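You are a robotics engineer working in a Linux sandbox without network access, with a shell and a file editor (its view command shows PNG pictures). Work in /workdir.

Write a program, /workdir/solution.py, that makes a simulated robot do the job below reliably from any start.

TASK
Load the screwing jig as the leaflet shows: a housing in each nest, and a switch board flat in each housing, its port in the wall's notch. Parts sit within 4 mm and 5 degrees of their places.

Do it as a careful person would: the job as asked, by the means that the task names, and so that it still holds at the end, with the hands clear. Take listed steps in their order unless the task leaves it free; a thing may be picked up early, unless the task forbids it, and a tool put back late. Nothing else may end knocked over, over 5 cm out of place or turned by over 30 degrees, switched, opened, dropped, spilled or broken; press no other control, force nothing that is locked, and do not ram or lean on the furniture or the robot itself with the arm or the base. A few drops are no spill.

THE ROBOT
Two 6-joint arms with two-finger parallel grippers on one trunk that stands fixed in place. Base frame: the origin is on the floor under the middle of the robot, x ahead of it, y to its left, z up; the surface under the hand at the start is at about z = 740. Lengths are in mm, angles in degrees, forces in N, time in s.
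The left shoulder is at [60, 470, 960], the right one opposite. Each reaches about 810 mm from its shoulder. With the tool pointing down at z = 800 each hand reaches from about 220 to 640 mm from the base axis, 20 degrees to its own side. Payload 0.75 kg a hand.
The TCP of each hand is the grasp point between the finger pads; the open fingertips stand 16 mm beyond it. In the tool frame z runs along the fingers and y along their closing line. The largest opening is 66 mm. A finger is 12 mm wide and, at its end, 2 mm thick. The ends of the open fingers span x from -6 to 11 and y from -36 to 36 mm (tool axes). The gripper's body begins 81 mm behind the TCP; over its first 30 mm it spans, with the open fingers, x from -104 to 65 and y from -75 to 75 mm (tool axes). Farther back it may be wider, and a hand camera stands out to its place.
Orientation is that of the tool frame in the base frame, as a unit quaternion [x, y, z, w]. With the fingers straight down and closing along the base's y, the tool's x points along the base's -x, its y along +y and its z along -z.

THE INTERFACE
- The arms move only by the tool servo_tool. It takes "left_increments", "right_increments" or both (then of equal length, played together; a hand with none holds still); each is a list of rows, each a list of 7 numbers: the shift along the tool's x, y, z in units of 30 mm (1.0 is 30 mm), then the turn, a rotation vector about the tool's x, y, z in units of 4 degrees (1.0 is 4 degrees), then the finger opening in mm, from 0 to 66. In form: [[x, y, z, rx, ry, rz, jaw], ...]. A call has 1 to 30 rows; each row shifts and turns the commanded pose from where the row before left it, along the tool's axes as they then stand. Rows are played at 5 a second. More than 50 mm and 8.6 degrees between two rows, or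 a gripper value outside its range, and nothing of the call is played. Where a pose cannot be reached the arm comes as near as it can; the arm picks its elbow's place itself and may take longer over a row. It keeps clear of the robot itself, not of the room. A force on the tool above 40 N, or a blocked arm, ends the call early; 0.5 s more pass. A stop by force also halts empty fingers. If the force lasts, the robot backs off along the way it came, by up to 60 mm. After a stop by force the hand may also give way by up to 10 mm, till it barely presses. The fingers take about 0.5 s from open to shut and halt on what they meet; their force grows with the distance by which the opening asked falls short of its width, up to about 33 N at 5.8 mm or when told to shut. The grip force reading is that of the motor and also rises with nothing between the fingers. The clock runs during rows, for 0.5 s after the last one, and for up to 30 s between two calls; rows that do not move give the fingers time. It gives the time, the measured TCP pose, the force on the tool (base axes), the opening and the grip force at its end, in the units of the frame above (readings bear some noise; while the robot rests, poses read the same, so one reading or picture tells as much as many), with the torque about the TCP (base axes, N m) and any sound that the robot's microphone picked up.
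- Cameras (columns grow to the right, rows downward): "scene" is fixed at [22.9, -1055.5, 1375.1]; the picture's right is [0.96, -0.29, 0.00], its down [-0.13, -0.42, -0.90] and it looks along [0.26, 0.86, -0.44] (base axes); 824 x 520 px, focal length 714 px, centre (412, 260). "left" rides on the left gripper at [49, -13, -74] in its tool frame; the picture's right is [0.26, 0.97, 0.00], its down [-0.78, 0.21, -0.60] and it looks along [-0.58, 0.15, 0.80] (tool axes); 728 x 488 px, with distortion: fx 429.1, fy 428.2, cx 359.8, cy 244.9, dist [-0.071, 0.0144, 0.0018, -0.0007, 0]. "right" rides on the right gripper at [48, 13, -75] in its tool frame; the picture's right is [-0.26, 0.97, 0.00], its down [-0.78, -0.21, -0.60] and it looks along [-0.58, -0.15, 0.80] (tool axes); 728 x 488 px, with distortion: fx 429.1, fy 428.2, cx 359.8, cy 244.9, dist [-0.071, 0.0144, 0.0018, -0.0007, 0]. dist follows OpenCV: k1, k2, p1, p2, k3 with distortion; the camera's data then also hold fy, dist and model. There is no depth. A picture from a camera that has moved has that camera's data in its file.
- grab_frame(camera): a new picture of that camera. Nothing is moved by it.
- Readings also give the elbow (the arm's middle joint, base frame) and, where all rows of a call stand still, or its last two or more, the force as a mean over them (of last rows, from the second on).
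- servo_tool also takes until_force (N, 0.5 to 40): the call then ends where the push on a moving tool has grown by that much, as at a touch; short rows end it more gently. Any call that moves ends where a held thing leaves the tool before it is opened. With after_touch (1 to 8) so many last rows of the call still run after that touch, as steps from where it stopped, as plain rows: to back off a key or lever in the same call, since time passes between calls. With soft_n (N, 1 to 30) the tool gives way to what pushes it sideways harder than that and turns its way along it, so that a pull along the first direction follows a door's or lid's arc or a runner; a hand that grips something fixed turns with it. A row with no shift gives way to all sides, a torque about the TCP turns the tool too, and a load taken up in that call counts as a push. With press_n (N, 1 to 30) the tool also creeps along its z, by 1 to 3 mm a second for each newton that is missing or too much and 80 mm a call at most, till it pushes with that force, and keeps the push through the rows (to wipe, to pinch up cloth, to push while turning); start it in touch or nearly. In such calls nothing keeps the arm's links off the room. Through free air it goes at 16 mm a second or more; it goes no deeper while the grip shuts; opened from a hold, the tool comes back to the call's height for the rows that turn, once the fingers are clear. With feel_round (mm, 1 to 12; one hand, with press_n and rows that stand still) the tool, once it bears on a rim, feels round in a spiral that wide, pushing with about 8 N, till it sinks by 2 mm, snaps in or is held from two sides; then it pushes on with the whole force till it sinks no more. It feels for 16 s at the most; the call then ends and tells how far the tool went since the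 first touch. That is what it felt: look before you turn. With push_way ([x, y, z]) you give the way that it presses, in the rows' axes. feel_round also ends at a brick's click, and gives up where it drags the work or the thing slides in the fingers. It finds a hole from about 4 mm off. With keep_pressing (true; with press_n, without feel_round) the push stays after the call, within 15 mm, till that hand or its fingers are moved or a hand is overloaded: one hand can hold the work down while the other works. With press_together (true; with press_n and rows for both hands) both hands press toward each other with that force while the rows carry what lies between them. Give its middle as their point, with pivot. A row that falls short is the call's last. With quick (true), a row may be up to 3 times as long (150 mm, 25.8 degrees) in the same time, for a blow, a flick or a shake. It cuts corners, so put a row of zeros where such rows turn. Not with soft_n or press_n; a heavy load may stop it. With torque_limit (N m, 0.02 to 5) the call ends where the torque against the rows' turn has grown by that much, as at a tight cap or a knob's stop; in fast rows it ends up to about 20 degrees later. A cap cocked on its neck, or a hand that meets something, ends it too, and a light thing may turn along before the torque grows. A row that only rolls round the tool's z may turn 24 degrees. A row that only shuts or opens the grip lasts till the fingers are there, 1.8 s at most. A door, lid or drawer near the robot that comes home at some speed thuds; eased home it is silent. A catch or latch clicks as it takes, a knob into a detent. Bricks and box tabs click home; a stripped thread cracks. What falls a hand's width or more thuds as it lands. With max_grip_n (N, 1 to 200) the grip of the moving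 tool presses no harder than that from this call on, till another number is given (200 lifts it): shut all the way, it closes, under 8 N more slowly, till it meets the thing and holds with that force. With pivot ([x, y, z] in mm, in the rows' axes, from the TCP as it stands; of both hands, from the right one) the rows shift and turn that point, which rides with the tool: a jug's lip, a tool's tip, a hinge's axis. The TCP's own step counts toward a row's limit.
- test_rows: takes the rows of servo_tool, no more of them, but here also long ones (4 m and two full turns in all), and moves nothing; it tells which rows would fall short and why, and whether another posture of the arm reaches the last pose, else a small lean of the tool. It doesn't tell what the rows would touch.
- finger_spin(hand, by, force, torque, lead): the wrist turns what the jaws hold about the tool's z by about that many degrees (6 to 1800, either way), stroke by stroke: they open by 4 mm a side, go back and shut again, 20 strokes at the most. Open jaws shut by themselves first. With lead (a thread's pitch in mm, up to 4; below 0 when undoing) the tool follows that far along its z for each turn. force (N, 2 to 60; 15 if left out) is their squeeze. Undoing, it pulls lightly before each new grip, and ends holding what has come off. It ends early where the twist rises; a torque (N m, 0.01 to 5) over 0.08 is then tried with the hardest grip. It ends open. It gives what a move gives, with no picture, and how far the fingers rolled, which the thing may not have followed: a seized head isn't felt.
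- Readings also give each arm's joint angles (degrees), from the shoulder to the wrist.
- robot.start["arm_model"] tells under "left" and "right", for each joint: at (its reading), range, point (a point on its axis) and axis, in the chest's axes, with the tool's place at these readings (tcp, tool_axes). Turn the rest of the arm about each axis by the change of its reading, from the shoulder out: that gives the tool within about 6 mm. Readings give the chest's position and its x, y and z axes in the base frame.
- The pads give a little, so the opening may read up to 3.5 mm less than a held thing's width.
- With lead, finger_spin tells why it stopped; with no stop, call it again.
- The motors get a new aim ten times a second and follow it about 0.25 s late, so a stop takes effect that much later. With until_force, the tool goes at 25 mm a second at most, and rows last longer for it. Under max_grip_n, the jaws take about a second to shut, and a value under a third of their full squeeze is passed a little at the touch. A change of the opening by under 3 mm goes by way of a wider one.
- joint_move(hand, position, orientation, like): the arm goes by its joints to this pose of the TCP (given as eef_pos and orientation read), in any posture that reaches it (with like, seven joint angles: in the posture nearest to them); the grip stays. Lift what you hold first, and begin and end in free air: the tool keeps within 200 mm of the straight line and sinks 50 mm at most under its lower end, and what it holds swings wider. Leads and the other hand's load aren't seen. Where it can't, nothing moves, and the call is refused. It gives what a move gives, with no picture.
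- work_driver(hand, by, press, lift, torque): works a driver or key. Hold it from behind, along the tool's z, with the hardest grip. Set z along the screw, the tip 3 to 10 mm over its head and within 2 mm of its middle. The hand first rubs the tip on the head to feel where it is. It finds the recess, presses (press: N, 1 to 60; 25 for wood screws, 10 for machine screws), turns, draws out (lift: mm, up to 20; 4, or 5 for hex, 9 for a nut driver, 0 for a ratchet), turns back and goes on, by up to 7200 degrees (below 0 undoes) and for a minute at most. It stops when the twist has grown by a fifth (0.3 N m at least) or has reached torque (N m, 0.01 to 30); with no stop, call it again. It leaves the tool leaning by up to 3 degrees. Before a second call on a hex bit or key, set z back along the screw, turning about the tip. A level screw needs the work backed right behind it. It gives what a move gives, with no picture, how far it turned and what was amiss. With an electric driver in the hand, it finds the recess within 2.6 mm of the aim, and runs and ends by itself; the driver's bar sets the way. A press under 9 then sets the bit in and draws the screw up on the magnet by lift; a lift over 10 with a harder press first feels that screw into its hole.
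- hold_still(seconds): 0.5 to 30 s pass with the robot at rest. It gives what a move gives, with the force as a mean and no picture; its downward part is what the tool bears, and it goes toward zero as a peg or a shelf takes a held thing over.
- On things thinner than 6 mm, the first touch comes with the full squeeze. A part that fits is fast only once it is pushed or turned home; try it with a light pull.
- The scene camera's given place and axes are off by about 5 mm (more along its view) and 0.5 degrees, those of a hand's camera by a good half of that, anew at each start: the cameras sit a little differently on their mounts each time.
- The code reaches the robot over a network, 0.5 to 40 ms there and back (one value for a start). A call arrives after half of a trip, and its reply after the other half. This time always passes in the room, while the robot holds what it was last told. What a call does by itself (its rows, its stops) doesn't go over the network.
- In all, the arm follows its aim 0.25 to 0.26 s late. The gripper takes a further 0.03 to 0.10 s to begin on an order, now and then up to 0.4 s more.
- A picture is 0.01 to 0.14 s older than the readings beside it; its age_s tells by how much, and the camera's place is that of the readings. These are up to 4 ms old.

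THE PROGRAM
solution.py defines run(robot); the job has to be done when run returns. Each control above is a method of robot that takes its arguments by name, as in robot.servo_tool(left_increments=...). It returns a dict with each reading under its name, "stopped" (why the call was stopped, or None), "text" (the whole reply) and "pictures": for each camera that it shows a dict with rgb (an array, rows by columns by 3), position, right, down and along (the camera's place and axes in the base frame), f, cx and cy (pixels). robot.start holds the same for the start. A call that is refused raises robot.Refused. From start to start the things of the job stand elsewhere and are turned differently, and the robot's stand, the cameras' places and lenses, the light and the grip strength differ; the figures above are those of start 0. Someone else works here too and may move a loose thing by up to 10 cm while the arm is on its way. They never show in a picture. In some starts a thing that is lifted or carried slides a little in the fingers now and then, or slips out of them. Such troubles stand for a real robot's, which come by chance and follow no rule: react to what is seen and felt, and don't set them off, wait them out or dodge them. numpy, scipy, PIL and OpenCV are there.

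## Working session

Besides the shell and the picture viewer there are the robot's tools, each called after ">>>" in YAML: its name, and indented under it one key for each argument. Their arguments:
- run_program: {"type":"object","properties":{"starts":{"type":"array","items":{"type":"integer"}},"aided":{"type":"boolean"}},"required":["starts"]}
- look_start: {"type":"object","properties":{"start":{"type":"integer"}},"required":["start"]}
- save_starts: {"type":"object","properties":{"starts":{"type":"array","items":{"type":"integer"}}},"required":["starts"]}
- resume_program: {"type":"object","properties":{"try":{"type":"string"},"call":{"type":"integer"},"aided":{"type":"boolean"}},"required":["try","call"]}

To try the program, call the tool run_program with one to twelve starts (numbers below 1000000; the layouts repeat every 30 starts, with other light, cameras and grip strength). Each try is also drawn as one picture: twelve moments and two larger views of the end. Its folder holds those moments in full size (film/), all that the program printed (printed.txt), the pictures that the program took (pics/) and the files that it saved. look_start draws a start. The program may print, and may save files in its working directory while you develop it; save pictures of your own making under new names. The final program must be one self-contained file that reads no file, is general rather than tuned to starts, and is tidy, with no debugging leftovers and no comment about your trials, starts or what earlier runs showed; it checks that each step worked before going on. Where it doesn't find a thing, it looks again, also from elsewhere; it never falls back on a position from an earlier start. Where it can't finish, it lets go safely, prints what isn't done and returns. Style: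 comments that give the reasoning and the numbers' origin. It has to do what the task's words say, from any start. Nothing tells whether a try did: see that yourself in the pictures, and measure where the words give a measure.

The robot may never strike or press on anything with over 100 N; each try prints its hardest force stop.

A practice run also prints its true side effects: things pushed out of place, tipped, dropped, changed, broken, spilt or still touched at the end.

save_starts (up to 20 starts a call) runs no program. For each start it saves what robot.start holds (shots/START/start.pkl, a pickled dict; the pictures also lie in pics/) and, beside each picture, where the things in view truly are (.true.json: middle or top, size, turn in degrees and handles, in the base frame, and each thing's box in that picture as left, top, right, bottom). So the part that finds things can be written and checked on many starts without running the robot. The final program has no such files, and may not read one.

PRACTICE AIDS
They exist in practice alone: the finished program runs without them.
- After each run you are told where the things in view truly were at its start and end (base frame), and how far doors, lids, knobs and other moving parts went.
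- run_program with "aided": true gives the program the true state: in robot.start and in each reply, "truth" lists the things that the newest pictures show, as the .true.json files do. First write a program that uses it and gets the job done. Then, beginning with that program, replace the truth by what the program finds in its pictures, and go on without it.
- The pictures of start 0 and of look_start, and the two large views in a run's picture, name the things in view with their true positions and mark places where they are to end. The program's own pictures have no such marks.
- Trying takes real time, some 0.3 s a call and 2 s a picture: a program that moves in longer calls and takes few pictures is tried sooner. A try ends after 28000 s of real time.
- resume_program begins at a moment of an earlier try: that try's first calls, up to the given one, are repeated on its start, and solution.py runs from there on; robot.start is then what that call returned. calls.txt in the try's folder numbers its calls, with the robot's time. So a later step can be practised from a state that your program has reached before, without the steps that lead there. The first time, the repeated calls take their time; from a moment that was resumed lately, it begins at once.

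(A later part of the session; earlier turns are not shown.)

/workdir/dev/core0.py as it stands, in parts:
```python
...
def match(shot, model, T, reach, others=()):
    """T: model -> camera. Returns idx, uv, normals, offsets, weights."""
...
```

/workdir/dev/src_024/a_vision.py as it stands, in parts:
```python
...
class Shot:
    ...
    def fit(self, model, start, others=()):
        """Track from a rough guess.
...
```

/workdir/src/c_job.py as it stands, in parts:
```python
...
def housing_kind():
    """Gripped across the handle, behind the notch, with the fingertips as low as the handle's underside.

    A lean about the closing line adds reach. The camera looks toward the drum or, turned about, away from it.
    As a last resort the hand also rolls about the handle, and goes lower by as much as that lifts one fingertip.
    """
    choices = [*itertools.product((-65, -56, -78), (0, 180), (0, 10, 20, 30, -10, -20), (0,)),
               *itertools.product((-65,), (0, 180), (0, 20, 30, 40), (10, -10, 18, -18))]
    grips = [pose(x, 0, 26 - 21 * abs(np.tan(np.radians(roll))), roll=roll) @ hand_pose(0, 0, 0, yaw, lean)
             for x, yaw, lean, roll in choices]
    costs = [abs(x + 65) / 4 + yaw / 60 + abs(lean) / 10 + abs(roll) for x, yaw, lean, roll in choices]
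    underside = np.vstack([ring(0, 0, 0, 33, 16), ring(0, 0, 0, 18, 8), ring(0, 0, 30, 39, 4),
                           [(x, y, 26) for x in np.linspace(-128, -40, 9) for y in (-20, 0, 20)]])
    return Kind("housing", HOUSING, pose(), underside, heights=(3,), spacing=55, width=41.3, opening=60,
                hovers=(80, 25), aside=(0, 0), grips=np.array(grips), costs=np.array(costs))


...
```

```bash
cd /workdir; cat -n src/a_vision.py
```

```text
     1	"""Load the screwing jig: a fan housing into each nest, then a switch board into each housing.
     2	
     3	The arm's readings are several millimetres and degrees off, and a board has half a millimetre of room. So every
     4	approach is measured by the hand's own camera: edge models of the parts are fitted to its pictures, and the
     5	readings only serve to make the short moves that those measurements ask for.
     6	
     7	Units are mm, degrees, N and s. Poses are 4 x 4 matrices, in the base frame unless said otherwise.
     8	"""
     9	import itertools
    10	from contextlib import suppress
    11	from dataclasses import dataclass
    12	
    13	import cv2
    14	import numpy as np
    15	from numpy.linalg import inv, norm
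    16	from scipy.spatial import ConvexHull
    17	from scipy.spatial.transform import Rotation
    18	
    19	TABLE = 740.0  # height of the work surface, from the robot's description
    20	
    21	
    22	# ---------------------------------------------------------------------------------------------------- geometry
    23	
    24	def pose(x=0.0, y=0.0, z=0.0, yaw=0.0, pitch=0.0, roll=0.0):
    25	    T = np.eye(4)
    26	    T[:3, :3] = Rotation.from_euler("ZYX", [yaw, pitch, roll], degrees=True).as_matrix()
    27	    T[:3, 3] = x, y, z
    28	    return T
    29	
    30	
    31	def twist(v):
    32	    """The pose for a shift and a rotation vector, given as six numbers."""
    33	    T = np.eye(4)
    34	    T[:3, :3] = Rotation.from_rotvec(v[3:], degrees=True).as_matrix()
    35	    T[:3, 3] = v[:3]
    36	    return T
    37	
    38	
    39	def untwist(T):
    40	    return np.r_[T[:3, 3], Rotation.from_matrix(T[:3, :3]).as_rotvec(degrees=True)]
    41	
    42	
    43	def apply(T, points):
    44	    """The points as moved by a pose, or by each of a stack of poses."""
    45	    shift = T[:3, 3] if T.ndim == 2 else T[..., None, :3, 3]
    46	    return np.asarray(points, float) @ np.swapaxes(T[..., :3, :3], -1, -2) + shift
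    47	
    48	
    49	def wrap(angle):
    50	    return (angle + 180) % 360 - 180
    51	
    52	
    53	def heading(T):
    54	    """The turn about the vertical, taken from the y axis, which stays level when a tool is pitched."""
    55	    return np.degrees(np.arctan2(-T[..., 0, 1], T[..., 1, 1]))
    56	
    57	
    58	def tilt(T):
    59	    return np.degrees(np.arccos(np.clip(T[2, 2], -1, 1)))
    60	
    61	
    62	def apart(A, B):
    63	    """The distance between two poses, seen from above."""
    64	    return norm(A[:2, 3] - B[:2, 3])
    65	
    66	
    67	def box(x0, x1, y0, y1, z0, z1):
    68	    return np.array(list(itertools.product((x0, x1), (y0, y1), (z0, z1))), float)
    69	
    70	
    71	def ring(x, y, z, radius, count, arc=None):
    72	    a = np.radians(np.linspace(*arc, count) if arc else np.arange(count) * 360 / count)
    73	    return np.c_[x + radius * np.cos(a), y + radius * np.sin(a), np.full(count, float(z))]
    74	
    75	
    76	# ------------------------------------------------------------------------------------------------- edge models
    77	
    78	class Model:
    79	    """A part as convex solids, whose silhouettes show in a picture, and as lines drawn on it.
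    80	
    81	    Each has a tone: weights for red, green and blue under which it is brighter than what lies around it. Only
    82	    differences across an edge are used, so the colour and strength of the light hardly matter.
    83	    """
    84	
    85	    def __init__(self, spacing, grain):
    86	        self.spacing = spacing  # between the points sampled along its edges
    87	        self.grain = grain      # the cell size when it is searched for
    88	        self.solids, self.bulks, self.edges, self.outlines = [], [], [], {}
    89	
    90	    def bulk(self, corners):
    91	        """Room that the hands have to keep out of, though it may be seen through."""
    92	        self.bulks.append((corners, np.unique(ConvexHull(corners).equations.round(5), axis=0)))
    93	
    94	    def solid(self, corners, tone, shows=True):
    95	        hull = ConvexHull(corners)
    96	        for i, triangle in enumerate(hull.simplices if shows else ()):
    97	            for corner, j in enumerate(hull.neighbors[i]):
    98	                n1, n2 = hull.equations[i, :3], hull.equations[j, :3]
    99	                if j > i and n1 @ n2 < 0.9999:
   100	                    a, b = corners[np.delete(triangle, corner)]
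   101	                    self.edges.append((a, b, n1, n2, corners.mean(0), tone, 0.0, len(self.solids)))
   102	        self.bulk(corners)
   103	        self.solids.append((self.bulks[-1][1], tone))
   104	
   105	    def line(self, points, tone, width=0.0, closed=True, facing=(0, 0, 1)):
   106	        """A step in tone, brighter to the left of its course; or, with a width, a bright ridge."""
   107	        points, facing = np.asarray(points, float), np.asarray(facing, float)
   108	        for a, b in zip(points, np.roll(points, -1, 0) if closed else points[1:]):
   109	            self.edges.append((a, b, facing, facing, a + np.cross(facing, b - a), tone, width, -1))
   110	
   111	    def finish(self):
   112	        a, b, *traits = (np.array(column) for column in zip(*self.edges))
   113	        length = norm(b - a, axis=1)
   114	        count = np.maximum(1, np.round(length / self.spacing)).astype(int)
   115	        edge = np.repeat(np.arange(len(a)), count)
   116	        share = np.concatenate([(np.arange(n) + 0.5) / n for n in count])[:, None]
   117	        self.points = a[edge] + share * (b - a)[edge]
   118	        self.along = ((b - a) / length[:, None])[edge]
   119	        self.n1, self.n2, inner, self.tone, self.width, self.owner = (trait[edge] for trait in traits)
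   120	        inward = inner - self.points
   121	        inward -= self.along * (inward * self.along).sum(1)[:, None]
   122	        self.inward = inward / norm(inward, axis=1)[:, None]
   123	        return self
   124	
   125	    def crossings(self, eye, points):
   126	        """For each solid, the share of the way from the eye to each point at which the sight line enters it."""
   127	        for planes, tone in self.solids:
   128	            height = planes[:, :3] @ eye + planes[:, 3] - 0.1
   129	            rate = (points - eye) @ planes[:, :3].T
   130	            share = -height / np.where(np.abs(rate) < 1e-9, 1e-9, rate)
   131	            enter = np.where(rate < 0, share, 0).max(1)
   132	            leave = np.where(rate >= 0, share, np.inf).min(1)
   133	            yield np.where(enter < leave, enter, np.inf), tone
   134	
   135	    def visible(self, eye):
   136	        """The points that show as an edge: not hidden, and not standing before a solid of their own tone."""
   137	        sight = eye - self.points
   138	        far = norm(sight, axis=1)
   139	        c1, c2 = (self.n1 * sight).sum(1) / far, (self.n2 * sight).sum(1) / far
   140	        index = np.flatnonzero(np.where(self.owner < 0, c1 > 0.2, c1 * c2 < 0))
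   141	        owner, keep = self.owner[index], np.ones(len(index), bool)
   142	        for k, (enter, tone) in enumerate(self.crossings(eye, self.points[index])):
   143	            hidden = enter < 1 - 0.8 / far[index]
   144	            merged = np.isfinite(enter) & (owner >= 0) & (self.tone[index] == tone).all(1)
   145	            keep &= ~(hidden | merged) | (owner == k)
   146	        return index[keep]
   147	
   148	    def outline(self, eye):
   149	        """About a hundred visible step edges, each with the level direction that leads to its brighter side.
   150	
   151	        Directions of view are rounded to 12 degrees, so that the result can be kept for later searches.
   152	        """
   153	        key = tuple(np.round(np.degrees([np.arctan2(eye[1], eye[0]), np.arctan2(eye[2], norm(eye[:2]))]) / 12))
   154	        if key not in self.outlines:
   155	            sight = pose(yaw=12 * key[0], pitch=-12 * key[1])[:3, 0]
   156	            index = self.visible(sight * 100 * self.grain)
   157	            index = index[self.width[index] == 0]
   158	            index = index[np.linspace(0, len(index) - 1, min(len(index), 110)).astype(int)]
   159	            along, inward = ((v[index] - np.outer(v[index, 2], sight / sight[2]))[:, :2]
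   160	                             for v in (self.along, self.inward))
   161	            across = np.c_[-along[:, 1], along[:, 0]] / (norm(along, axis=1)[:, None] + 1e-9)
   162	            self.outlines[key] = index, across * np.sign((across * inward).sum(1))[:, None]
   163	        return self.outlines[key]
   164	
   165	
   166	LILAC, CREAM, BROWN = (0, -0.7, 1), (0, 0.5, 0.5), (1, -1, 0)
   167	LIGHT, DARK, BLACK = (0.33, 0.34, 0.33), (-0.33, -0.34, -0.33), (0, -1, 0)
   168	GREEN, METAL, BEIGE, AMBER, CHIP = (-0.7, 1, -0.3), (1, 0, 0), (1, 0, -0.3), (1, 0, -1), (0.5, -0.7, 0.2)
   169	
   170	# The parts' measures below were taken photogrammetrically, from close hand-camera pictures all round each part.
   171	
   172	
   173	def housing_model():
   174	    """Origin in the middle of the drum's foot; the open handle runs along -x, with the notch in its -y wall."""
   175	    m = Model(spacing=2.0, grain=4.0)
   176	    half, top, end = 20.64, 38.0, -125.3
   177	    m.solid(np.r_[ring(0, 0, top, 34.0, 48), ring(0, 0, 5.6, 32.8, 48), ring(0, 0, 0, 29.6, 48)], LILAC)
   178	    m.solid(np.r_[ring(0, 0, 45.8, 34.0, 25, (-90, 90)), ring(0, 0, 36, 33.95, 25, (-90, 90))], LILAC)
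   179	    m.solid(box(end, -25, -17.7, 17.7, 27.4, 29), LILAC, shows=False)  # the handle's floor, and its walls
   180	    for side, x0, x1, z in ((1, end, -26, top), (-1, end, -52.42, top), (-1, -52.42, -42.91, 34.35),
   181	                            (-1, -42.91, -26, top)):
   182	        section = (half - 1.4, z), (half, z), (half, 33.7), (19.5, 29.5), (17.3, 26.8)
   183	        m.solid(np.array([(x, side * y, h) for x in (x0, x1) for y, h in section]), LILAC)
   184	    m.solid(box(end, end + 1.4, -half, half, 32.5, top), LILAC)
   185	    m.solid(box(-127.84, end + 1, -11.15, 11.15, 34, 37.87), LILAC)
   186	    m.solid(box(-37.56, -31.29, 22.36, 26.46, 33.59, 39.67), CREAM)  # the two plugs
   187	    m.solid(box(-38.44, -30.41, -26.38, -22.26, 33.36, 39.67), CREAM)
   188	    m.solid(np.r_[ring(0, 0, 51.94, 14.25, 24), ring(0, 0, top, 14.25, 24)], LIGHT, shows=False)  # the rotor's hub
   189	    m.line(ring(0, 0, 51.94, 14.25, 32), LIGHT)
   190	    m.bulk(np.r_[ring(0, 0, 50, 28, 12), ring(0, 0, top, 28, 12)])  # its blades
   191	    for radius, z in ((33.26, top), (28.38, 38.58)):  # the drum's double rim
   192	        m.line(ring(0, 0, z, radius, 24, (105, 255)), LIGHT, width=1.1, closed=False)
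   193	    for x in (-38.42, -68.34):  # the ribs before and behind the board's bay
   194	        m.line([(x, -14, 36.17), (x, 13.5, 36.17)], LIGHT, width=1.2, closed=False)
   195	    for x in (-74.21, -109.15):  # the batteries' cradles
   196	        course = zip((-17, -11, -5, 0, 5, 11, 17), (33.1, 30.1, 30.7, 32.9, 30.7, 30.1, 33.1))
   197	        m.line([(x, y, z) for y, z in course], LIGHT, width=1.0, closed=False)
   198	    for x, y in ((-43.62, 1.46), (-62.98, -5.35)):  # the screw bosses
   199	        m.line(ring(x, y, 33.17, 2.66, 10), LIGHT)
   200	        m.line(ring(x, y, 33.17, 0.82, 8), DARK)
   201	    return m.finish()
   202	
   203	
   204	NESTS = [pose(46.0, y, 0) for y in (-90, 0, 90)]  # a housing's pose on the jig, from right to left
   205	PLATE = 10.0                                      # the jig's thickness
   206	
   207	
   208	def jig_model():
   209	    """Origin in the middle of the plate's top; a nest is four posts round the drum and a saddle for the handle."""
   210	    m = Model(spacing=3.0, grain=5.0)
   211	    m.solid(box(-92.68, 92.68, -138.61, 138.61, -9.6, 0), BROWN)
   212	    post = [(r, s, z) for s in (-10, 10)
   213	            for r, z in ((33.88, 0), (39.75, 0), (39.75, 13), (36.86, 13), (33.88, 9.17))]
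   214	    ear = np.array([(x, y, z) for x in (-107.62, -93.87)
   215	                    for y, z in ((21.3, 21.3), (27.41, 21.3), (27.41, 33.47), (24.47, 33.47), (21.3, 29.36))])
   216	    for nest in NESTS:
   217	        for yaw in (45, 135, 225, 315):
   218	            m.solid(apply(nest @ pose(yaw=yaw), post), CREAM)
   219	        for part in (box(-107.62, -93.87, -27.41, 27.41, 0, 22.27), ear, ear * (1, -1, 1)):
   220	            m.solid(apply(nest, part), CREAM)
   221	    for x, y in itertools.product((-87.06, 87.06), (-133.05, 133.05)):  # the screws
   222	        m.line(ring(x, y, 0.3, 3.22, 8), CREAM)
   223	    return m.finish()
   224	
   225	
   226	def board_model():
   227	    """Origin in the middle of the board's top; the port is at its -y edge, as it is to lie in the housing."""
   228	    m = Model(spacing=1.0, grain=1.2)
   229	    m.solid(box(-13.75, 13.75, -15.7, 15.7, -0.55, 0), GREEN)
   230	    m.solid(box(-10.63, -1.16, 9.32, 15.0, 0, 5.03), BEIGE)  # the wide socket
   231	    m.solid(box(-13.04, -5.53, -15.65, -10.01, 0, 5.03), BEIGE)  # the narrow one
   232	    m.solid(np.r_[box(1.92, 10.02, -18.49, -10.37, 2.11, 2.36), box(4.03, 7.91, -18.49, -10.37, 0, 4.47)], METAL)
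   233	    m.solid(box(-1.29, 7.15, -6.52, -3.51, 0, 2.06), AMBER)
   234	    for chip in ((3.71, 8.97, 6.86, 13.56, 0, 1.22), (2.62, 6.06, -0.91, 2.7, 0, 1.87),
   235	                 (-12.13, -8.34, 0.99, 6.74, 0, 1.11)):
   236	        m.solid(box(*chip), CHIP)
   237	    for x, y in ((9.76, 2.9), (-9.78, -3.99)):  # the gilded screw holes
   238	        m.line(ring(x, y, 0.02, 2.4, 14), METAL)
   239	        m.line(ring(x, y, 0.02, 1.13, 8), DARK)
   240	    return m.finish()
   241	
   242	
   243	def leaflet_model():
   244	    """Origin in the middle of its lower edge: an A3 card that leans back by 27 degrees, told by its dark prints."""
   245	    m = Model(spacing=8.0, grain=8.0)
   246	    card = pose(pitch=27)
   247	    m.solid(apply(card, box(0, 2, -210, 210, 0, 297)), CREAM)
   248	    for corners in (((-23, 12), (-23, 116), (-176, 116), (-176, 12)), ((185, 50), (153, 118), (14, 84), (47, 13)),
   249	                    ((193, 192), (168, 238), (74, 209), (97, 162))):
   250	        m.line(apply(card, [(0, y, z) for y, z in corners[::-1]]), BLACK, facing=-card[:3, 0])
   251	    m.solid(box(110, 193, -150, 150, 0, 150), CREAM, shows=False)  # its prop
   252	    return m.finish()
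   253	
   254	
   255	def finger_section(z, opening, side):
   256	    """The corners of a finger at height z of the tool frame. It tapers evenly to its tip at z = 16."""
   257	    back = (16 - z) / 40
   258	    return np.array([(x, side * (opening / 2 + y), z) for x in (-1.3 - 13.8 * back, 8.7 + 8.1 * back)
   259	                     for y in (3.7 * back, 1.8 + 17.0 * back)])
   260	
   261	
   262	def finger_model(opening):
   263	    m = Model(spacing=1.5, grain=2.5)
   264	    for side in (-1, 1):
   265	        m.solid(np.r_[finger_section(16, opening, side), finger_section(-14, opening, side)], BLACK)
   266	    m.edges = [edge for edge in m.edges if max(edge[0][2], edge[1][2]) > 0]  # the cut at the back isn't real
   267	    return m.finish()
   268	
   269	
   270	HOUSING, JIG, BOARD, LEAFLET = housing_model(), jig_model(), board_model(), leaflet_model()
   271	
   272	
   273	# ------------------------------------------------------------------------------------------------------ seeing
   274	
   275	def sample(image, uv, outside=(np.nan,) * 3):
   276	    uv = np.clip(uv, -50, 2000).astype(np.float32)
   277	    return cv2.remap(image, uv[..., 0], uv[..., 1], cv2.INTER_LINEAR, borderValue=outside)
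   278	
   279	
   280	class Fit:
   281	    """A model's pose in a picture, with the number of its edge points in view and the share that agree."""
   282	
   283	    def __init__(self, T, count=0, share=0.0, spread=None):
   284	        self.pose, self.count, self.share, self.spread = T, count, share, spread
   285	
   286	
   287	class Shot:
   288	    """A picture together with the pose of its camera."""
   289	
   290	    def __init__(self, picture, camera):
   291	        self.image = cv2.GaussianBlur(picture["rgb"].astype(np.float32), (0, 0), 0.7)
   292	        self.focal = np.array([picture["f"], picture.get("fy", picture["f"])])
   293	        self.centre = np.array([picture["cx"], picture["cy"]])
   294	        self.lens = picture.get("dist", np.zeros(5))
   295	        self.camera = camera
   296	
   297	    def project(self, points):
   298	        local = (points - self.camera[:3, 3]) @ self.camera[:3, :3]
   299	        depth = np.maximum(local[..., 2], 5.0)
   300	        x, y = local[..., 0] / depth, local[..., 1] / depth
   301	        k1, k2, p1, p2, k3 = self.lens
   302	        r2 = np.minimum(x * x + y * y, 2.0)
   303	        k = 1 + r2 * (k1 + r2 * (k2 + r2 * k3))
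   304	        u = x * k + 2 * p1 * x * y + p2 * (r2 + 2 * x * x)
   305	        v = y * k + 2 * p2 * x * y + p1 * (r2 + 2 * y * y)
   306	        return np.stack([u, v], -1) * self.focal + self.centre
   307	
   308	    def shows(self, points):
   309	        return np.isfinite(sample(self.image, self.project(np.asarray(points, float))[None])[0, :, 0])
   310	
   311	    def hide(self, points):
   312	        """Blank out the convex thing with these corners, so that its edges aren't taken for a part's."""
   313	        mask = np.zeros(self.image.shape[:2], np.uint8)
   314	        cv2.fillConvexPoly(mask, cv2.convexHull(self.project(points).astype(np.int32)), 1)
   315	        self.image[cv2.dilate(mask, np.ones((7, 7))) > 0] = np.nan
   316	
   317	    def edges(self, model, T, reach, others):
   318	        """Seek the model's visible edges, up to reach pixels to either side of where T puts them.
   319	
   320	        Gives their points on the model and in the picture, and the direction, distance and strength of each find.
   321	        """
   322	        eye = self.camera[:3, 3]
   323	        index = model.visible(apply(inv(T), eye))
   324	        points = apply(T, model.points[index])
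   325	        clear = self.shows(points)
   326	        for other, where in others:
   327	            for enter, _ in other.crossings(apply(inv(where), eye), apply(inv(where), points)):
   328	                clear &= enter > 0.995
   329	        index, points = index[clear], points[clear]
   330	        if len(index) < 12:
   331	            return None
   332	        uv = self.project(points)
   333	        along, inward = (10 * (self.project(points + 0.1 * v[index] @ T[:3, :3].T) - uv)
   334	                         for v in (model.along, model.inward))
   335	        normal = np.c_[-along[:, 1], along[:, 0]] / norm(along, axis=1)[:, None]
   336	        scale = (inward * normal).sum(1)
   337	        normal *= np.sign(scale)[:, None]
   338	
   339	        steps = np.arange(-reach - 0.5, reach + 0.6, 0.5)
   340	        width = model.width[index]
   341	        gap = np.where(width > 0, np.clip(0.5 * width * np.abs(scale) + 1, 1.5, 6), 1.0)
   342	        inner, middle, outer = (
   343	            (sample(self.image, uv[:, None] + (steps + side * gap[:, None])[..., None] * normal[:, None])
   344	             * model.tone[index][:, None]).sum(2) for side in (1, 0, -1))
   345	        ridge = middle - (inner + outer) / 2 - np.abs(inner - outer) / 4
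   346	        contrast = np.nan_to_num(np.where(width[:, None] > 0, ridge, inner - outer))
   347	        core = contrast[:, 1:-1]
   348	        peak = (core >= contrast[:, :-2]) & (core > contrast[:, 2:]) & (core > 4)  # 4 is above the grain
   349	        merit = peak * np.sqrt(np.abs(core)) * np.exp(-(steps[1:-1] / reach) ** 2)
   350	        best = merit.argmax(1) + 1
   351	        low, top, high = (contrast[np.arange(len(index)), best + k] for k in (-1, 0, 1))
   352	        offset = steps[best] + 0.25 * np.clip((high - low) / np.maximum(2 * top - low - high, 1e-3), -1, 1)
   353	        return model.points[index], uv, normal, offset, np.clip(top / 20, 0, 1) * (merit.max(1) > 0)
   354	
   355	    def track(self, model, start, doubt=(15, 15, 15, 5, 5, 8), others=()):
   356	        """Fit the model from a guess that may be off by doubt (shifts and turns in the model's own axes).
   357	
   358	        The search narrows from the model's grain to two pixels; finds that disagree with the rest lose weight.
   359	        Others are models, each with its pose, that may stand in the way.
   360	        """
   361	        far = norm(start[:3, 3] - self.camera[:3, 3])
   362	        first = np.clip(2 * model.grain * self.focal[0] / far, 4, 20)
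   363	        prior = np.diag(4 / np.square(doubt, dtype=float))
   364	        T = start
   365	        for reach in np.round(np.r_[first, np.geomspace(first, 2, 5), 2]):
   366	            found = self.edges(model, T, reach, others)
   367	            if found is None:
   368	                return Fit(start)
   369	            points, uv, normal, offset, strength = found
   370	            J = np.stack([100 * ((self.project(apply(T @ twist(0.01 * e), points)) - uv) * normal).sum(1)
   371	                          for e in np.eye(6)], 1)
   372	            gone, step = untwist(inv(start) @ T), np.zeros(6)
   373	            for scale in np.geomspace(reach, max(0.5, reach / 6), 6):
   374	                weighted = J.T * strength / (1 + ((offset - J @ step) / scale) ** 2) ** 2
   375	                step = np.linalg.solve(weighted @ J + prior, weighted @ offset - prior @ gone)
   376	            T = T @ twist(step)
   377	        within = max(1, 0.4 * self.focal[0] / far)  # a pixel, or from close by the 0.4 mm that the models are good for
   378	        agree = (np.abs(offset - J @ step) < within) & (strength > 0.3)
   379	        return Fit(T, len(points), agree.mean(), np.sqrt(np.diag(inv(weighted @ J + prior))))
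   380	
   381	    def fit(self, model, start, others=()):
   382	        """Track from a rough guess.
   383	
   384	        If the thing is large in the picture, a fit that agrees only in part has often caught one side of it at the
   385	        wrong distance. So it is tried again from nearer and from farther along the line of sight.
   386	        """
   387	        best = self.track(model, start, others=others)
   388	        for hop in (-0.1, 0.1, -0.05, 0.05):
   389	            sight = apply(best.pose, model.points.mean(0)) - self.camera[:3, 3]
   390	            if 0.2 < best.share < 0.7 and np.ptp(model.points, axis=0).max() > 0.4 * norm(sight):
   391	                fit = self.track(model, pose(*hop * sight) @ best.pose, others=others)
   392	                if fit.count > 90 and fit.share > best.share + 0.02:
   393	                    best = fit
   394	        return best
   395	
   396	    def scan(self, model, centre, radius, yaws, count):
   397	        """The most likely poses of a part that stands level, at the height of centre and within radius of it.
   398	
   399	        The picture is redrawn as seen from above, once for each height on the part. Then a pose's score is
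   400	        a sum of shifted copies of these layers: the contrast across each edge point, capped so that a few strong
   401	        edges don't outweigh many fitting ones.
   402	        """
   403	        cell, eye = model.grain, self.camera[:3, 3]
   404	        plain = np.nanmedian(self.image[::8, ::8], axis=(0, 1))
   405	        soft = cv2.GaussianBlur(np.where(np.isnan(self.image), plain, self.image), (0, 0),
   406	                                0.4 * cell * self.focal[0] / norm(centre - eye))
   407	        n, margin = int(radius / cell), int(norm(model.points[:, :2], axis=1).max() / cell) + 3
   408	        ticks = np.arange(-n - margin, n + margin + 1) * cell
   409	        grid = centre + np.stack(np.meshgrid(ticks, ticks, [0], indexing="ij"), -1)[:, :, 0]
   410	        kinds, kind = np.unique(np.c_[np.round(model.points[:, 2] / cell), model.tone], axis=0, return_inverse=True)
   411	        views = {level: sample(soft, self.project(grid + (0, 0, level * cell)), plain.tolist())
   412	                 for level in set(kinds[:, 0])}
   413	        layers = np.array([views[level] @ tone for level, *tone in kinds], np.float32)
   414	        shifted = np.lib.stride_tricks.sliding_window_view(layers, (2 * n + 1,) * 2, axis=(1, 2))
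   415	        scores = []
   416	        for yaw in yaws:
   417	            turn = pose(yaw=yaw)[:3, :3]
   418	            index, across = model.outline((eye - centre) @ turn)
   419	            inner, outer = (np.round((model.points[index, :2] / cell + side * across) @ turn[:2, :2].T).astype(int)
   420	                            + margin for side in (1.1, -1.1))
   421	            contrast = shifted[(kind[index], *inner.T)] - shifted[(kind[index], *outer.T)]
   422	            scores.append(np.clip(contrast, -12, 18, out=contrast).mean(0))
   423	        best, turn = np.max(scores, 0), np.argmax(scores, 0)
   424	        i, j = np.indices(best.shape)
   425	        for _ in range(count):
   426	            a, b = np.unravel_index(best.argmax(), best.shape)
   427	            if best[a, b] < 2.5:
   428	                return
   429	            yield pose(*(centre + ((a - n) * cell, (b - n) * cell, 0)), yaws[turn[a, b]])
   430	            best[np.hypot(i - a, j - b) < 6] = 0
```

```bash
cd /workdir; cat -n src/b_arm.py; cat dev/mc.py; cat dev/roll.py; cat dev/debug.py
```

```text
     1	
     2	
     3	# -------------------------------------------------------------------------------------------------------- arms
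     4	
     5	class Setback(Exception):
     6	    """A step didn't work; the job goes on from a new look."""
     7	
     8	
     9	class DeadEnd(Setback):
    10	    """A step that it is no use repeating."""
    11	
    12	
    13	class OutOfTime(Exception):
    14	    """The job has taken several times as long as it should."""
    15	
    16	
    17	STRETCH = 590.0  # of the 606 from shoulder to wrist; the rest is left for corrections
    18	TIP = np.array([3.7, 0.0, 16.0])  # the middle between the fingertips, in the tool frame
    19	
    20	
    21	def hand_pose(x, y, z, yaw=0.0, lean=0.0):
    22	    """The tool's pose with its fingertips at a point: camera looking along yaw, wrist leaning back by lean."""
    23	    return pose(x, y, z, yaw, 180 - lean) @ pose(*-TIP)
    24	
    25	
    26	def raised(T, by):
    27	    return pose(z=by) @ T
    28	
    29	
    30	class Arm:
    31	    """One arm. Its pose is the reading, corrected by the tilt and height error that its camera last showed."""
    32	
    33	    def __init__(self, robot, side):
    34	        self.robot, self.side = robot, side
    35	        model = robot.start["arm_model"][side]
    36	        shoulder, elbow, wrist = np.array(model["point"])[[1, 3, 5]]
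    37	        self.shoulder = shoulder + robot.start["chest position"]
    38	        self.upper, self.fore, self.hand = norm(np.diff([shoulder, elbow, wrist, model["tcp"]], axis=0), axis=1)
    39	        self.askew, self.sunk = np.eye(3), 0.0
    40	        self.note(robot.start)
    41	        self.jaw = self.opening
    42	        self.taken = None            # the part that it holds, with the poses at which part and tool stood before
    43	        self.aim = self.read.copy()  # the commanded pose, in whose axes the rows of the next call are given
    44	        if tilt(self.aim) > 176:     # a hand that all but points down has only sagged from there
    45	            self.aim[:3, :3] = hand_pose(0, 0, 0, 90 * np.round(heading(self.aim) / 90))[:3, :3]
    46	        self.slack = np.zeros(3)     # where the command of each big joint stands within its play, from -1 to 1
    47	        picture = robot.start["pictures"][side]
    48	        camera = pose(*picture["position"])
    49	        camera[:3, :3] = Rotation.from_matrix(np.c_[picture["right"], picture["down"], picture["along"]]).as_matrix()
    50	        self.mount = self.given_mount = inv(self.read) @ camera
    51	        self.mount_share = 0.0
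    52	        self.calibrate(picture)
    53	
    54	    def note(self, reply):
    55	        self.read = pose(*reply[self.side + "_eef_pos"])
    56	        self.read[:3, :3] = Rotation.from_quat(reply[self.side + "_orientation"]).as_matrix()
    57	        self.opening, self.clock = reply[self.side + "_gripper_width"], reply["time"]
    58	        self.borne = reply[self.side + "_force"][2]  # friction alone reads as up to 8 N
    59	
    60	    @property
    61	    def pose(self):
    62	        T = raised(self.read, -self.sunk)
    63	        T[:3, :3] = self.askew @ T[:3, :3]
    64	        return T
    65	
    66	    def reading_for(self, T):
    67	        T = raised(T, self.sunk)
    68	        T[..., :3, :3] = self.askew.T @ T[..., :3, :3]
    69	        return T
    70	
    71	    def level(self, T, height):
    72	        """Correct the pose by a thing seen at T that is known to stand level at this height.
    73	
    74	        Gives the change, to be applied to whatever else was seen in that picture.
    75	        """
    76	        before = self.pose
    77	        turn = Rotation.align_vectors([(0, 0, 1)], [T[:3, 2]])[0].as_matrix()
    78	        self.askew = turn @ self.askew
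    79	        self.sunk += (before[:3, 3] + turn @ (T[:3, 3] - before[:3, 3]))[2] - height
    80	        return self.pose @ inv(before)
    81	
    82	    # --- camera
    83	
    84	    def calibrate(self, picture):
    85	        """The camera sits a few millimetres off its given place; the fingers in its picture show where.
    86	
    87	        A finger's bevel runs beside its outline and fits fairly well too, so several distances are tried.
    88	        """
    89	        shot, fingers = Shot(picture, self.given_mount), finger_model(self.opening)
    90	        for shift in (-9, -4.5, 0, 4.5, 9):
    91	            fit = Fit(pose(*self.given_mount[:3, 2] * shift))
    92	            for _ in range(2):
    93	                fit = shot.track(fingers, fit.pose, doubt=(3, 3, 4, 0.2, 0.2, 0.2))
    94	            if fit.share > self.mount_share:
    95	                self.mount, self.mount_share = inv(fit.pose) @ self.given_mount, fit.share
    96	
    97	    def shoot(self):
    98	        picture = self.robot.grab_frame(camera=self.side)["pictures"][self.side]
    99	        if self.mount_share < 0.9 and self.opening > 64:
   100	            self.calibrate(picture)
   101	        tool = self.pose
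   102	        shot = Shot(picture, tool @ self.mount)
   103	        for side in (-1, 1):
   104	            shot.hide(apply(tool, np.vstack([finger_section(z, self.opening, side) for z in range(16, -65, -8)])))
   105	        return shot
   106	
   107	    # --- reach
   108	
   109	    def wrist(self, T):
   110	        """The wrist's centre as seen from the shoulder, for a reading or a stack of them."""
   111	        return T[..., :3, 3] - self.hand * T[..., :3, 2] - self.shoulder
   112	
   113	    def bearings(self, T):
   114	        """The waist's angle, and the hand's turn against it (the last joint, which ends at 175 degrees)."""
   115	        wrist = self.wrist(T)
   116	        waist = np.degrees(np.arctan2(wrist[..., 1], wrist[..., 0]))
   117	        return waist, wrap(heading(T) - waist)
   118	
   119	    def strain(self, T):
   120	        """A cost for working at these poses: zero in mid-range, infinite out of reach."""
   121	        T = self.reading_for(T)
   122	        stretch = norm(self.wrist(T), axis=-1)
   123	        able = (stretch < STRETCH) & (stretch > 150) & (np.abs(self.bearings(T)[1]) < 165)
   124	        return np.where(able, np.maximum(stretch - STRETCH + 35, 0) / 8, np.inf)
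   125	
   126	    def within_reach(self, T):
   127	        """The reading, drawn level toward the shoulder where the arm would be fully stretched."""
   128	        wrist = self.wrist(T)
   129	        most = np.sqrt((STRETCH + 8) ** 2 - wrist[2] ** 2)
   130	        return pose(*wrist[:2] * min(0, most / norm(wrist[:2]) - 1)) @ T
   131	
   132	    def between(self, A, B, step=25.0, turn=6.0):
   133	        """Poses on the straight way from A to B, turning the way round that the last joint allows."""
   134	        swing = np.sum(self.bearings(B)) - np.sum(self.bearings(A))
   135	        rest = Rotation.from_matrix(A[:3, :3].T @ (pose(yaw=-swing) @ B)[:3, :3]).as_rotvec(degrees=True)
   136	        count = int(max(norm(B[:3, 3] - A[:3, 3]) / step, (abs(swing) + norm(rest)) / turn)) + 1
   137	        share = np.arange(1, count + 1)[:, None] / count
   138	        way = np.tile(np.eye(4), (count, 1, 1))
   139	        way[:, :3, :3] = (Rotation.from_rotvec(share * (0, 0, swing), degrees=True) * Rotation.from_matrix(A[:3, :3])
   140	                          * Rotation.from_rotvec(share * rest, degrees=True)).as_matrix()
   141	        way[:, :3, 3] = A[:3, 3] + share * (B[:3, 3] - A[:3, 3])
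   142	        return way
   143	
   144	    # --- motion
   145	
   146	    def big_joints(self, T):
   147	        """The angles of waist, shoulder and elbow at a reading; the last two count upward."""
   148	        x, y, z = wrist = self.wrist(T)
   149	        far, a, b = norm(wrist), self.upper, self.fore
   150	        above, below = np.arccos(np.clip([(a * a + far * far - b * b) / (2 * a * far),
   151	                                          (b * b + far * far - a * a) / (2 * b * far)], -1, 1))
   152	        return np.degrees([np.arctan2(y, x), np.arcsin(z / far) + above, -above - below])
   153	
   154	    def command_for(self, T, slack):
   155	        """The command that holds the tool at a reading, given where each big joint stands within its play.
   156	
   157	        The shoulder sags in step with the reach, and friction lets each joint's command run ahead before the joint
   158	        follows. The angles were read off by moving the arm to and fro at short, middle and long reach.
   159	        """
   160	        reach = norm(self.wrist(T)[:2])
   161	        lag = slack * (0.25, 0.2 + 0.0011 * reach, 0.3) + (0, 0.0026 * reach, 0)
   162	        angles = self.big_joints(T)
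   163	        real, told = (pose(*self.shoulder, waist, -shoulder) @ pose(self.upper, pitch=-elbow)
   164	                      for waist, shoulder, elbow in (angles, angles + lag))
   165	        return told @ inv(real) @ T
   166	
   167	    def play(self, aims, **options):
   168	        """Command these poses, one a row. A call that is stopped is a setback."""
   169	        for first in range(0, len(aims), 30):
   170	            way = [self.aim, *aims[first:first + 30]]
   171	            rows = [[*(untwist(inv(a) @ b) / (30, 30, 30, 4, 4, 4)).tolist(), float(min(self.jaw, 66))]
   172	                    for a, b in zip(way, way[1:])]
   173	            reply = self.robot.servo_tool(**{self.side + "_increments": rows}, **options)
   174	            self.note(reply)
   175	            self.aim = way[-1].copy()
   176	            if reply["stopped"]:
   177	                self.aim, self.slack = self.read.copy(), np.array([0, -1.0, 0])
   178	                raise Setback(f"the {self.side} arm was stopped ({reply['stopped']})")
   179	
   180	    def move(self, *goals, step=25.0, turn=6.0, **options):
   181	        """Go through these poses in straight lines, from where the tool is, allowing for sag and play.
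   182	
   183	        A joint that has less than 0.15 degrees to go gets only a part of its play taken up, so that the noise of the
   184	        readings doesn't jerk it about.
   185	        """
   186	        way = [self.read]
   187	        for goal in goals:
   188	            way += map(self.within_reach, self.between(way[-1], self.within_reach(self.reading_for(goal)), step, turn))
   189	        now = self.command_for(self.read, self.slack)
   190	        self.aim[:3, 3] = now[:3, 3]
   191	        commands = []
   192	        for A, B in zip(way, way[1:]):
   193	            slack = np.clip(self.slack + (self.big_joints(B) - self.big_joints(A)) * 2 / 0.15, -1, 1)
   194	            if np.abs(slack - self.slack).max() > 0.5:
   195	                commands.append(self.command_for(A, slack))
   196	            commands.append(self.command_for(B, slack))
   197	            self.slack = slack
   198	        commands = np.array(commands)
   199	        commands[:, :3, :3] = self.aim[:3, :3] @ now[:3, :3].T @ commands[:, :3, :3]  # the wrist's own sag stays
   200	        self.play(commands, **options)
   201	
   202	    def settle(self, goal, level=1.2, upright=2.5, tries=5):
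   203	        """Correct until the tool is that near the goal, level and upright; gives whether it got there.
   204	
   205	        The joints move in jerks of a millimetre or two, so it may take a few goes. A force from below, or
   206	        corrections that keep adding up in one direction, mean that something is in the way.
   207	        """
   208	        added = np.zeros(3)
   209	        for _ in range(tries):
   210	            self.move(goal, step=8, turn=3)
   211	            lack = goal[:3, 3] - self.pose[:3, 3]
   212	            if norm(lack[:2]) < level and abs(lack[2]) < upright and norm(untwist(inv(goal) @ self.pose)[3:]) < 1.2:
   213	                return True
   214	            added += lack
   215	            if self.borne > 11 or norm(added) > 9:
   216	                break
   217	        return False
   218	
   219	    def withdraw(self, height, step=12.0):
   220	        """Rise, if need be. Where a finger still touches what was let go, the robot stops once, as if it were lost."""
   221	        goal = raised(self.pose, height)
   222	        try:
   223	            if height > 5:
   224	                self.move(goal, step=step)
   225	        except Setback:
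   226	            self.move(goal, step=step)
   227	
   228	    def sway(self, shifts):
   229	        """Swing the fingertips through these small level shifts by the wrist alone, which leaves their height be."""
   230	        centre = self.wrist(self.aim) + self.shoulder
   231	        turns = np.degrees(np.cross(self.aim[:3, 2], shifts) / (self.hand + TIP[2]))
   232	        self.play([pose(*centre) @ twist(np.r_[0, 0, 0, turn]) @ pose(*-centre) @ self.aim for turn in turns])
   233	
   234	    def grip(self, opening, **options):
   235	        self.jaw = opening
   236	        self.play([self.aim] * 2, **options)
# share of moved housings that no grip reaches
from lib import *
class R: pass
def layout(s):
    th={}
    for f in glob.glob(f'/workdir/shots/{s}/pics/*.true.json'):
        for t in json.load(open(f))['things']: th[(t['name'],tuple(t['centre']))]=t
    g=lambda n:[t for (k,_),t in th.items() if k==n]
    H=[pose(*t['centre'][:2],TABLE,t['yaw']+90)@pose(44.5) for t in g('open fan housing')]
    b=sorted(t['centre'] for t in g('switch board'))[1]
    L=[t for t in g('leaflet') if t['centre'][1]>-600]
    return H,pose(b[0]+10,b[1]+210,750),(pose(*L[0]['centre'][:2],TABLE,L[0]['yaw']+90)@pose(-96) if L else None)
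r=R(); r.start=pickle.load(open('/workdir/shots/1/start.pkl','rb')); J=Job(r); rng=np.random.default_rng(0)
def cases(n):
    for s in range(30):
        H,jig,L=layout(s)
        for i,T in enumerate(H):
            for _ in range(n):
                a,d=rng.uniform(0,7),rng.uniform(60,100); c=T@pose(-44.5)
                M=pose(d*np.cos(a),d*np.sin(a))@c@pose(yaw=rng.uniform(-25,25))@pose(44.5)
                J.jig=Thing(JIG,jig); J.leaflet=L is not None and Thing(LEAFLET,L); J.loose[HOUSINGS]=[Thing(HOUSING,h) for j,h in enumerate(H) if j!=i]
                foot=np.c_[HOUSINGS.underside[:,:2],np.zeros(len(HOUSINGS.underside))]
                if J.relief(6).headroom(M,foot)<-.5: continue
                p=Thing(HOUSING,M); J.loose[HOUSINGS].append(p); yield s,p
if __name__=='__main__':
    n=0; bad=[]
    for s,p in cases(int(sys.argv[1])):
        n+=1; rel=J.relief(4,but=p)
        if not any(np.isfinite(J.grip_costs(a,HOUSINGS,rel,p.pose)).any() for a in (J.left,J.right)):
            alone=Relief([t for t in (J.jig,J.leaflet) if t],4)
            if not any(np.isfinite(J.grip_costs(a,HOUSINGS,alone,p.pose)).any() for a in (J.left,J.right)):
                reach=any(np.isfinite(J.grip_costs(a,HOUSINGS,Relief([],4),p.pose)).any() for a in (J.left,J.right))
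                bad.append((s,*(p.pose@pose(-44.5))[:2,3].round(),round(heading(p.pose)),int(reach)))
    print(n,len(bad),'blocked (not reach):',sum(b[-1] for b in bad)); print([tuple(map(int,b)) for b in bad[:40]])

# ---- dev experiment: housings only, let go of in motion
PATIENCE = 1100
def experiment(robot):
    rng = np.random.default_rng(int(abs(robot.start['left_eef_pos'][0] * 10)) + 1)
    carry, play, count = Job.carry, Arm.play, [0]
    def c(self, arm, kind, *a):
        count[0] += 1
        return carry(self, arm, kind, *a)
    def p(self, aims, **k):
        if _S.pop('drop', False):
            n = int(rng.integers(len(aims) // 3, len(aims) - 1)); play(self, aims[:n]); print('DROP at', n, len(aims), _t(self.pose))
            self.jaw = self.opening + 7; play(self, aims[n:n + 1]); self.jaw = 52
            play(self, [raised(aims[n], 10 * i) for i in range(0, 4)]); self.jaw = 0; self.opening = 0
            raise Setback('dropped on purpose')
        play(self, aims, **k)
    Job.carry, Arm.play = c, p
    load = Job.load
    Job.load = lambda self, kind, k: load(self, kind, k) if kind is HOUSINGS else self.placed[BOARDS].add(k)
    ov = Job.overview
    def o(self, k):
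        b = set(self.placed[BOARDS]); ov(self, k)
        if k in b and k in self.placed[HOUSINGS]: self.placed[BOARDS].add(k)
    Job.overview = o
    plan, used = Job.plan, []
    def pl(self, kind, part, k):
        # every housing is first relayed once with a rolled grip
        if part not in used and len(used) < 3:
            keep = self.costs[kind]; self.costs[kind] = c = keep.copy(); c[36:] = rng.uniform(0, 3, len(c) - 36); c[:36] += 100
            g = self.grip_costs; n = [0]
            def gc(*a):
                n[0] += 1; r = g(*a); return r + np.inf if n[0] == 1 else r
            self.grip_costs = gc; r = plan(self, kind, part, k); del self.grip_costs; self.costs[kind] = keep
            if r: used.append(part); print('ROLLED', r[1]); return r
        return plan(self, kind, part, k)
    Job.plan = pl
    _run(robot)


# ---- dev only
import pickle as _pk, time as _tm, functools as _ft
np.set_printoptions(suppress=True, linewidth=220, precision=1)
_S = dict(n=0, call=0, shots=[], depth=0)
_NAME = {id(HOUSING): 'H', id(JIG): 'J', id(BOARD): 'B', id(LEAFLET): 'L'}
def _u(T): return np.r_[T[:3, 3], Rotation.from_matrix(T[:3, :3]).as_euler('ZYX', degrees=True)]
def _t(T): return np.r_[T[:3, 3], Rotation.from_matrix((T @ pose(pitch=180))[:3, :3]).as_euler('ZYX', degrees=True)]
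def _f(v):
    if isinstance(v, np.ndarray): return str(_u(v) if v[2, 2] > 0 else _t(v)) if v.shape == (4, 4) else '' if v.size > 6 else str(v)
    if isinstance(v, Arm): return v.side
    if isinstance(v, Kind): return v.name
    if isinstance(v, Thing): return _NAME.get(id(v.model), '?') + _f(v.pose)
    if isinstance(v, Fit): return 'fit%s n%d %.2f sd%s' % (_f(v.pose), v.count, v.share, np.array2string(v.spread, precision=2) if v.spread is not None else '')
    if isinstance(v, (list, tuple)): return '(' + ', '.join(map(_f, v)) + ')'
    if isinstance(v, Shot): return 'shot%d' % v.n
    if isinstance(v, Setback): return str(v)
    if isinstance(v, float): return '%.2f' % v
    return '' if isinstance(v, (Model, Relief)) else str(v)
def _trace(cls, name, pre=True):
    if not hasattr(cls, name): return
    fn = getattr(cls, name)
    @_ft.wraps(fn)
    def w(self, *a, **k):
        ind = ' ' * _S['depth']
        if pre: print(ind + '>', name, *map(_f, a))
        _S['depth'] += 1
        try: r = fn(self, *a, **k)
        except Setback as e: print(ind + '!!', name, e); raise
        finally: _S['depth'] -= 1
        if r is not None or not pre: print(ind + '<', name, _f(r))
        return r
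    setattr(cls, name, w)
class _Rob:
    def __init__(s, r): s.r = r; s.start = r.start; s.Refused = r.Refused
    def servo_tool(s, **k):
        r = s.r.servo_tool(**k); _S['call'] += 1; _S['last'] = r; return r
    def grab_frame(s, **k):
        r = s.r.grab_frame(**k); _S['call'] += 1; _S['pic'] = r; return r
    def __getattr__(s, n): return getattr(s.r, n)
_play = Arm.play
def _p(self, aims, **k):
    try: _play(self, aims, **k)
    finally:
        r = _S['last']; g = _S.pop('goal', None)
        print(' ' * _S['depth'] + '. c%d t%.0f %s%d' % (_S['call'], r['time'], self.side[0], len(aims)), _t(self.pose), *(() if g is None else ('err', (self.pose - g)[:3, 3])), 'r%d' % norm(self.wrist(self.read)), 'F', r[self.side + '_force'], 'w', self.opening, (r['stopped'] or '')[:90], r.get('sound') or '')
Arm.play = _p
_move = Arm.move
def _m_(self, *g, **k):
    _S['goal'] = g[-1]; return _move(self, *g, **k)
Arm.move = _m_
_shoot = Arm.shoot
def _sh(self):
    s = _shoot(self); _S['n'] += 1; s.n = _S['n']; pic = _S['pic']['pictures'][self.side]
    s.rec = dict(n=s.n, call=_S['call'], side=self.side, pic={k: v for k, v in pic.items() if k != 'rgb'}, tool=self.pose, read=self.read.copy(), mount=self.mount, opening=self.opening, fits=[], truth=_S['pic'].get('truth'))
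    cv2.imwrite('s%03d.png' % s.n, pic['rgb'][..., ::-1]); _S['shots'].append(s.rec)
    print(' ' * _S['depth'] + '# shot', s.n, 'c%d' % _S['call'], self.side, 'askew', Rotation.from_matrix(self.askew).as_rotvec(degrees=True), 'sunk %.1f' % self.sunk)
    return s
Arm.shoot = _sh
_track = Shot.track
def _tr(self, model, start, *a, **k):
    f = _track(self, model, start, *a, **k)
    if hasattr(self, 'rec') and id(model) in _NAME:
        self.rec['fits'].append((_NAME[id(model)], inv(self.camera) @ f.pose, f.count, f.share, inv(self.camera) @ start))
        if f.share > .45: print(' ' * _S['depth'] + '  ~', _NAME[id(model)], _f(f))
    return f
Shot.track = _tr
for _n in [n for n, v in vars(Job).items() if callable(v) and n not in 'place housings relief all_found candidates refind tiles on_jig grip_costs __init__ level_by other clear_of_things tool_for see_place park let_go note_parts visit'.split()]:
    if not getattr(getattr(Job, _n), 'quiet', 0): _trace(Job, _n, not _n.startswith('see'))
_check = Job.check
def _c_(self, kind, k, shot):
    P = self.place(kind, k); f = self.refind(shot, kind.model, P, 5 * kind.model.grain); _check(self, kind, k, shot)
    print('CHECK', kind.name, k, k in self.placed[kind], f and (np.array2string(untwist(inv(P) @ f.pose)), round(float(f.share), 2)))
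Job.check = _c_
_run = run
def run(robot):
    import sys, io, traceback
    out = sys.stdout; sys.stdout = buf = io.StringIO()
    try: (experiment if 'experiment' in globals() else _run)(_Rob(robot))
    except Exception: print(traceback.format_exc())
    finally:
        sys.stdout = out; open('log.txt', 'w').write(buf.getvalue()); _pk.dump(_S['shots'], open('shots.pkl', 'wb'))
        L = buf.getvalue().splitlines(); print('\n'.join([l[:150] for l in L if l.lstrip().startswith('!!')][-6:] + [l[:200] for l in L[-1:]]))
```

```bash
cd /workdir; cat dev/lib.py; cp -r src /tmp/src_roll; sed -i 's/(0, 20, 30, 40), (10, -10, 18, -18)/(0, 20, 30), (10, -10, 18, -18)/' src/c_job.py; cd dev; time python3 mc.py 25
```

```text
import sys,glob,pickle,json,time
sys.path.insert(0,'/workdir/dev')
exec(''.join(open(f).read() for f in sorted(glob.glob('/workdir/src/*.py'))))
np.set_printoptions(suppress=True,linewidth=200,precision=2)
def toolT(d,side):
    T=np.eye(4); T[:3,:3]=Rotation.from_quat(d[side+'_orientation']).as_matrix(); T[:3,3]=d[side+'_eef_pos']; return T
def camT(p):
    T=np.eye(4); T[:3,:3]=Rotation.from_matrix(np.c_[p['right'],p['down'],p['along']]).as_matrix(); T[:3,3]=p['position']; return T
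def paint(sh,items,sc=1,crop=None,base=None):
    im=(np.nan_to_num(sh.image,nan=0) if base is None else base)[...,::-1].clip(0,255).astype(np.uint8); P=[]
    for m,T,*o in items:
        f=sh.edges(m,T,2,o[0] if o else ())
        if f is not None: P+=[(p,(255,0,0) if w<.3 else (0,255,255) if abs(d)<1 else (0,0,255)) for p,d,w in zip(f[1],f[3],f[4])]
    lo=np.zeros(2,int)
    if crop and P:
        uv=np.array([p for p,c in P]); lo=np.maximum(uv.min(0)-10,0).astype(int); hi=(uv.max(0)+10).astype(int); im=im[lo[1]:hi[1],lo[0]:hi[0]]; sc=crop/max(im.shape)
    im=cv2.resize(np.ascontiguousarray(im),None,fx=sc,fy=sc,interpolation=cv2.INTER_CUBIC)
    for p,c in P:
        q=((p-lo+.5)*sc-.5)*8; cv2.circle(im,(int(q[0]),int(q[1])),8,c,-1,cv2.LINE_AA,3)
    return np.ascontiguousarray(im[::-1,::-1])
def sheet(T,nc,out='/tmp/m0.png'):
    H=max(t.shape[0] for t in T);W=max(t.shape[1] for t in T)
    O=np.zeros((H*((len(T)+nc-1)//nc),W*nc,3),np.uint8)
    for i,t in enumerate(T): O[i//nc*H:i//nc*H+t.shape[0],i%nc*W:i%nc*W+t.shape[1]]=t
    cv2.imwrite(out,O)
926 4 blocked (not reach): 0
[(22, 707, 195, -166, 0), (22, 676, 168, 150, 0), (22, 691, 193, 179, 0), (22, 686, 194, 167, 0)]
real	1m31.502s
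user	1m27.354s
sys	0m0.136s
```

```bash
cd /workdir; ls runs | tail -20; grep -n "ROLLED\|!! see_held" runs/028_*/log.txt
```

```text
025_start77
025_start78
025_start79
025_start80
025_start81
025_start82
025_start83
026_start72
027_start13
027_start18
027_start22
027_start25
027_start28
027_start7
027_start8
027_start9
028_start12
028_start20
028_start26
028_start9
runs/028_start12/log.txt:75:ROLLED 53
runs/028_start12/log.txt:217:ROLLED 67
runs/028_start12/log.txt:272:ROLLED 51
runs/028_start12/log.txt:340:    !! see_held the part can't be made out in the hand
runs/028_start20/log.txt:54:ROLLED 64
runs/028_start20/log.txt:103:ROLLED 36
runs/028_start20/log.txt:230:ROLLED 41
runs/028_start26/log.txt:71:ROLLED 48
runs/028_start26/log.txt:119:    !! see_held the part can't be made out in the hand
runs/028_start26/log.txt:222:ROLLED 59
runs/028_start26/log.txt:264:    !! see_held the part can't be made out in the hand
runs/028_start26/log.txt:340:ROLLED 55
runs/028_start9/log.txt:49:ROLLED 44
runs/028_start9/log.txt:159:ROLLED 39
runs/028_start9/log.txt:353:ROLLED 54
```

```bash
cd /workdir; cp /tmp/src_roll/c_job.py src/c_job.py; cat > /tmp/sh.py <<'E'
import glob,re,collections
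rows=[]
for f in sorted(glob.glob('/workdir/runs/02*/log.txt')):
    cur=[]
    for i,l in enumerate(open(f)):
        s=l.strip()
        if s.startswith('# shot'): cur=[]; shot=s.split()[2]
        m=re.match(r'~ ([HB]) fit(\[.*?\]) n(\d+) ([\d.]+)',s)
        if m: cur.append((float(m[4]),m[1],int(m[3]),m[2]))
        if s.startswith('< see_held') or s.startswith('!! see_held'):
            b=max([c for c in cur if c[2]>90],default=(0,'?',0,''))
            rows.append((b,f.split('/')[-2],shot,s[:2],i+1)); cur=[]
for k in 'HB':
    v=[r[0][0] for r in rows if r[0][1]==k]
    print(k,len(v),sorted(collections.Counter(int(x*20)/20 for x in v).items()))
for r in rows:
    if r[0][0]<0.62: print(r)
E
python3 /tmp/sh.py
```

```text
H 703 [(0.5, 1), (0.55, 4), (0.6, 5), (0.65, 23), (0.7, 26), (0.75, 115), (0.8, 222), (0.85, 221), (0.9, 86)]
B 551 [(0.7, 1), (0.75, 5), (0.8, 9), (0.85, 71), (0.9, 463), (0.95, 2)]
((0.59, 'H', 309, '[446.2 112.3 746.3  11.4  -0.6  -0.1]'), '021_start42', '47', '< ', 361)
((0.58, 'H', 306, '[ 421.1 -211.2  773.9    3.7    0.5   -0. ]'), '021_start42', '48', '< ', 375)
((0.6, 'H', 309, '[ 419.4 -211.   764.4    3.1    0.4    0.1]'), '021_start42', '49', '< ', 390)
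((0.57, 'H', 200, '[455.5 131.7 748.2  10.3  -1.7  -0. ]'), '028_start12', '26', '< ', 326)
((0.55, 'H', 202, '[409.5  12.4 764.7  19.8  -0.1   0.3]'), '028_start12', '27', '!!', 340)
((0.54, 'H', 204, '[568.6 -99.  747.8  78.   -0.3  -0.1]'), '028_start26', '8', '!!', 119)
((0, '?', 0, ''), '028_start26', '22', '!!', 264)
```

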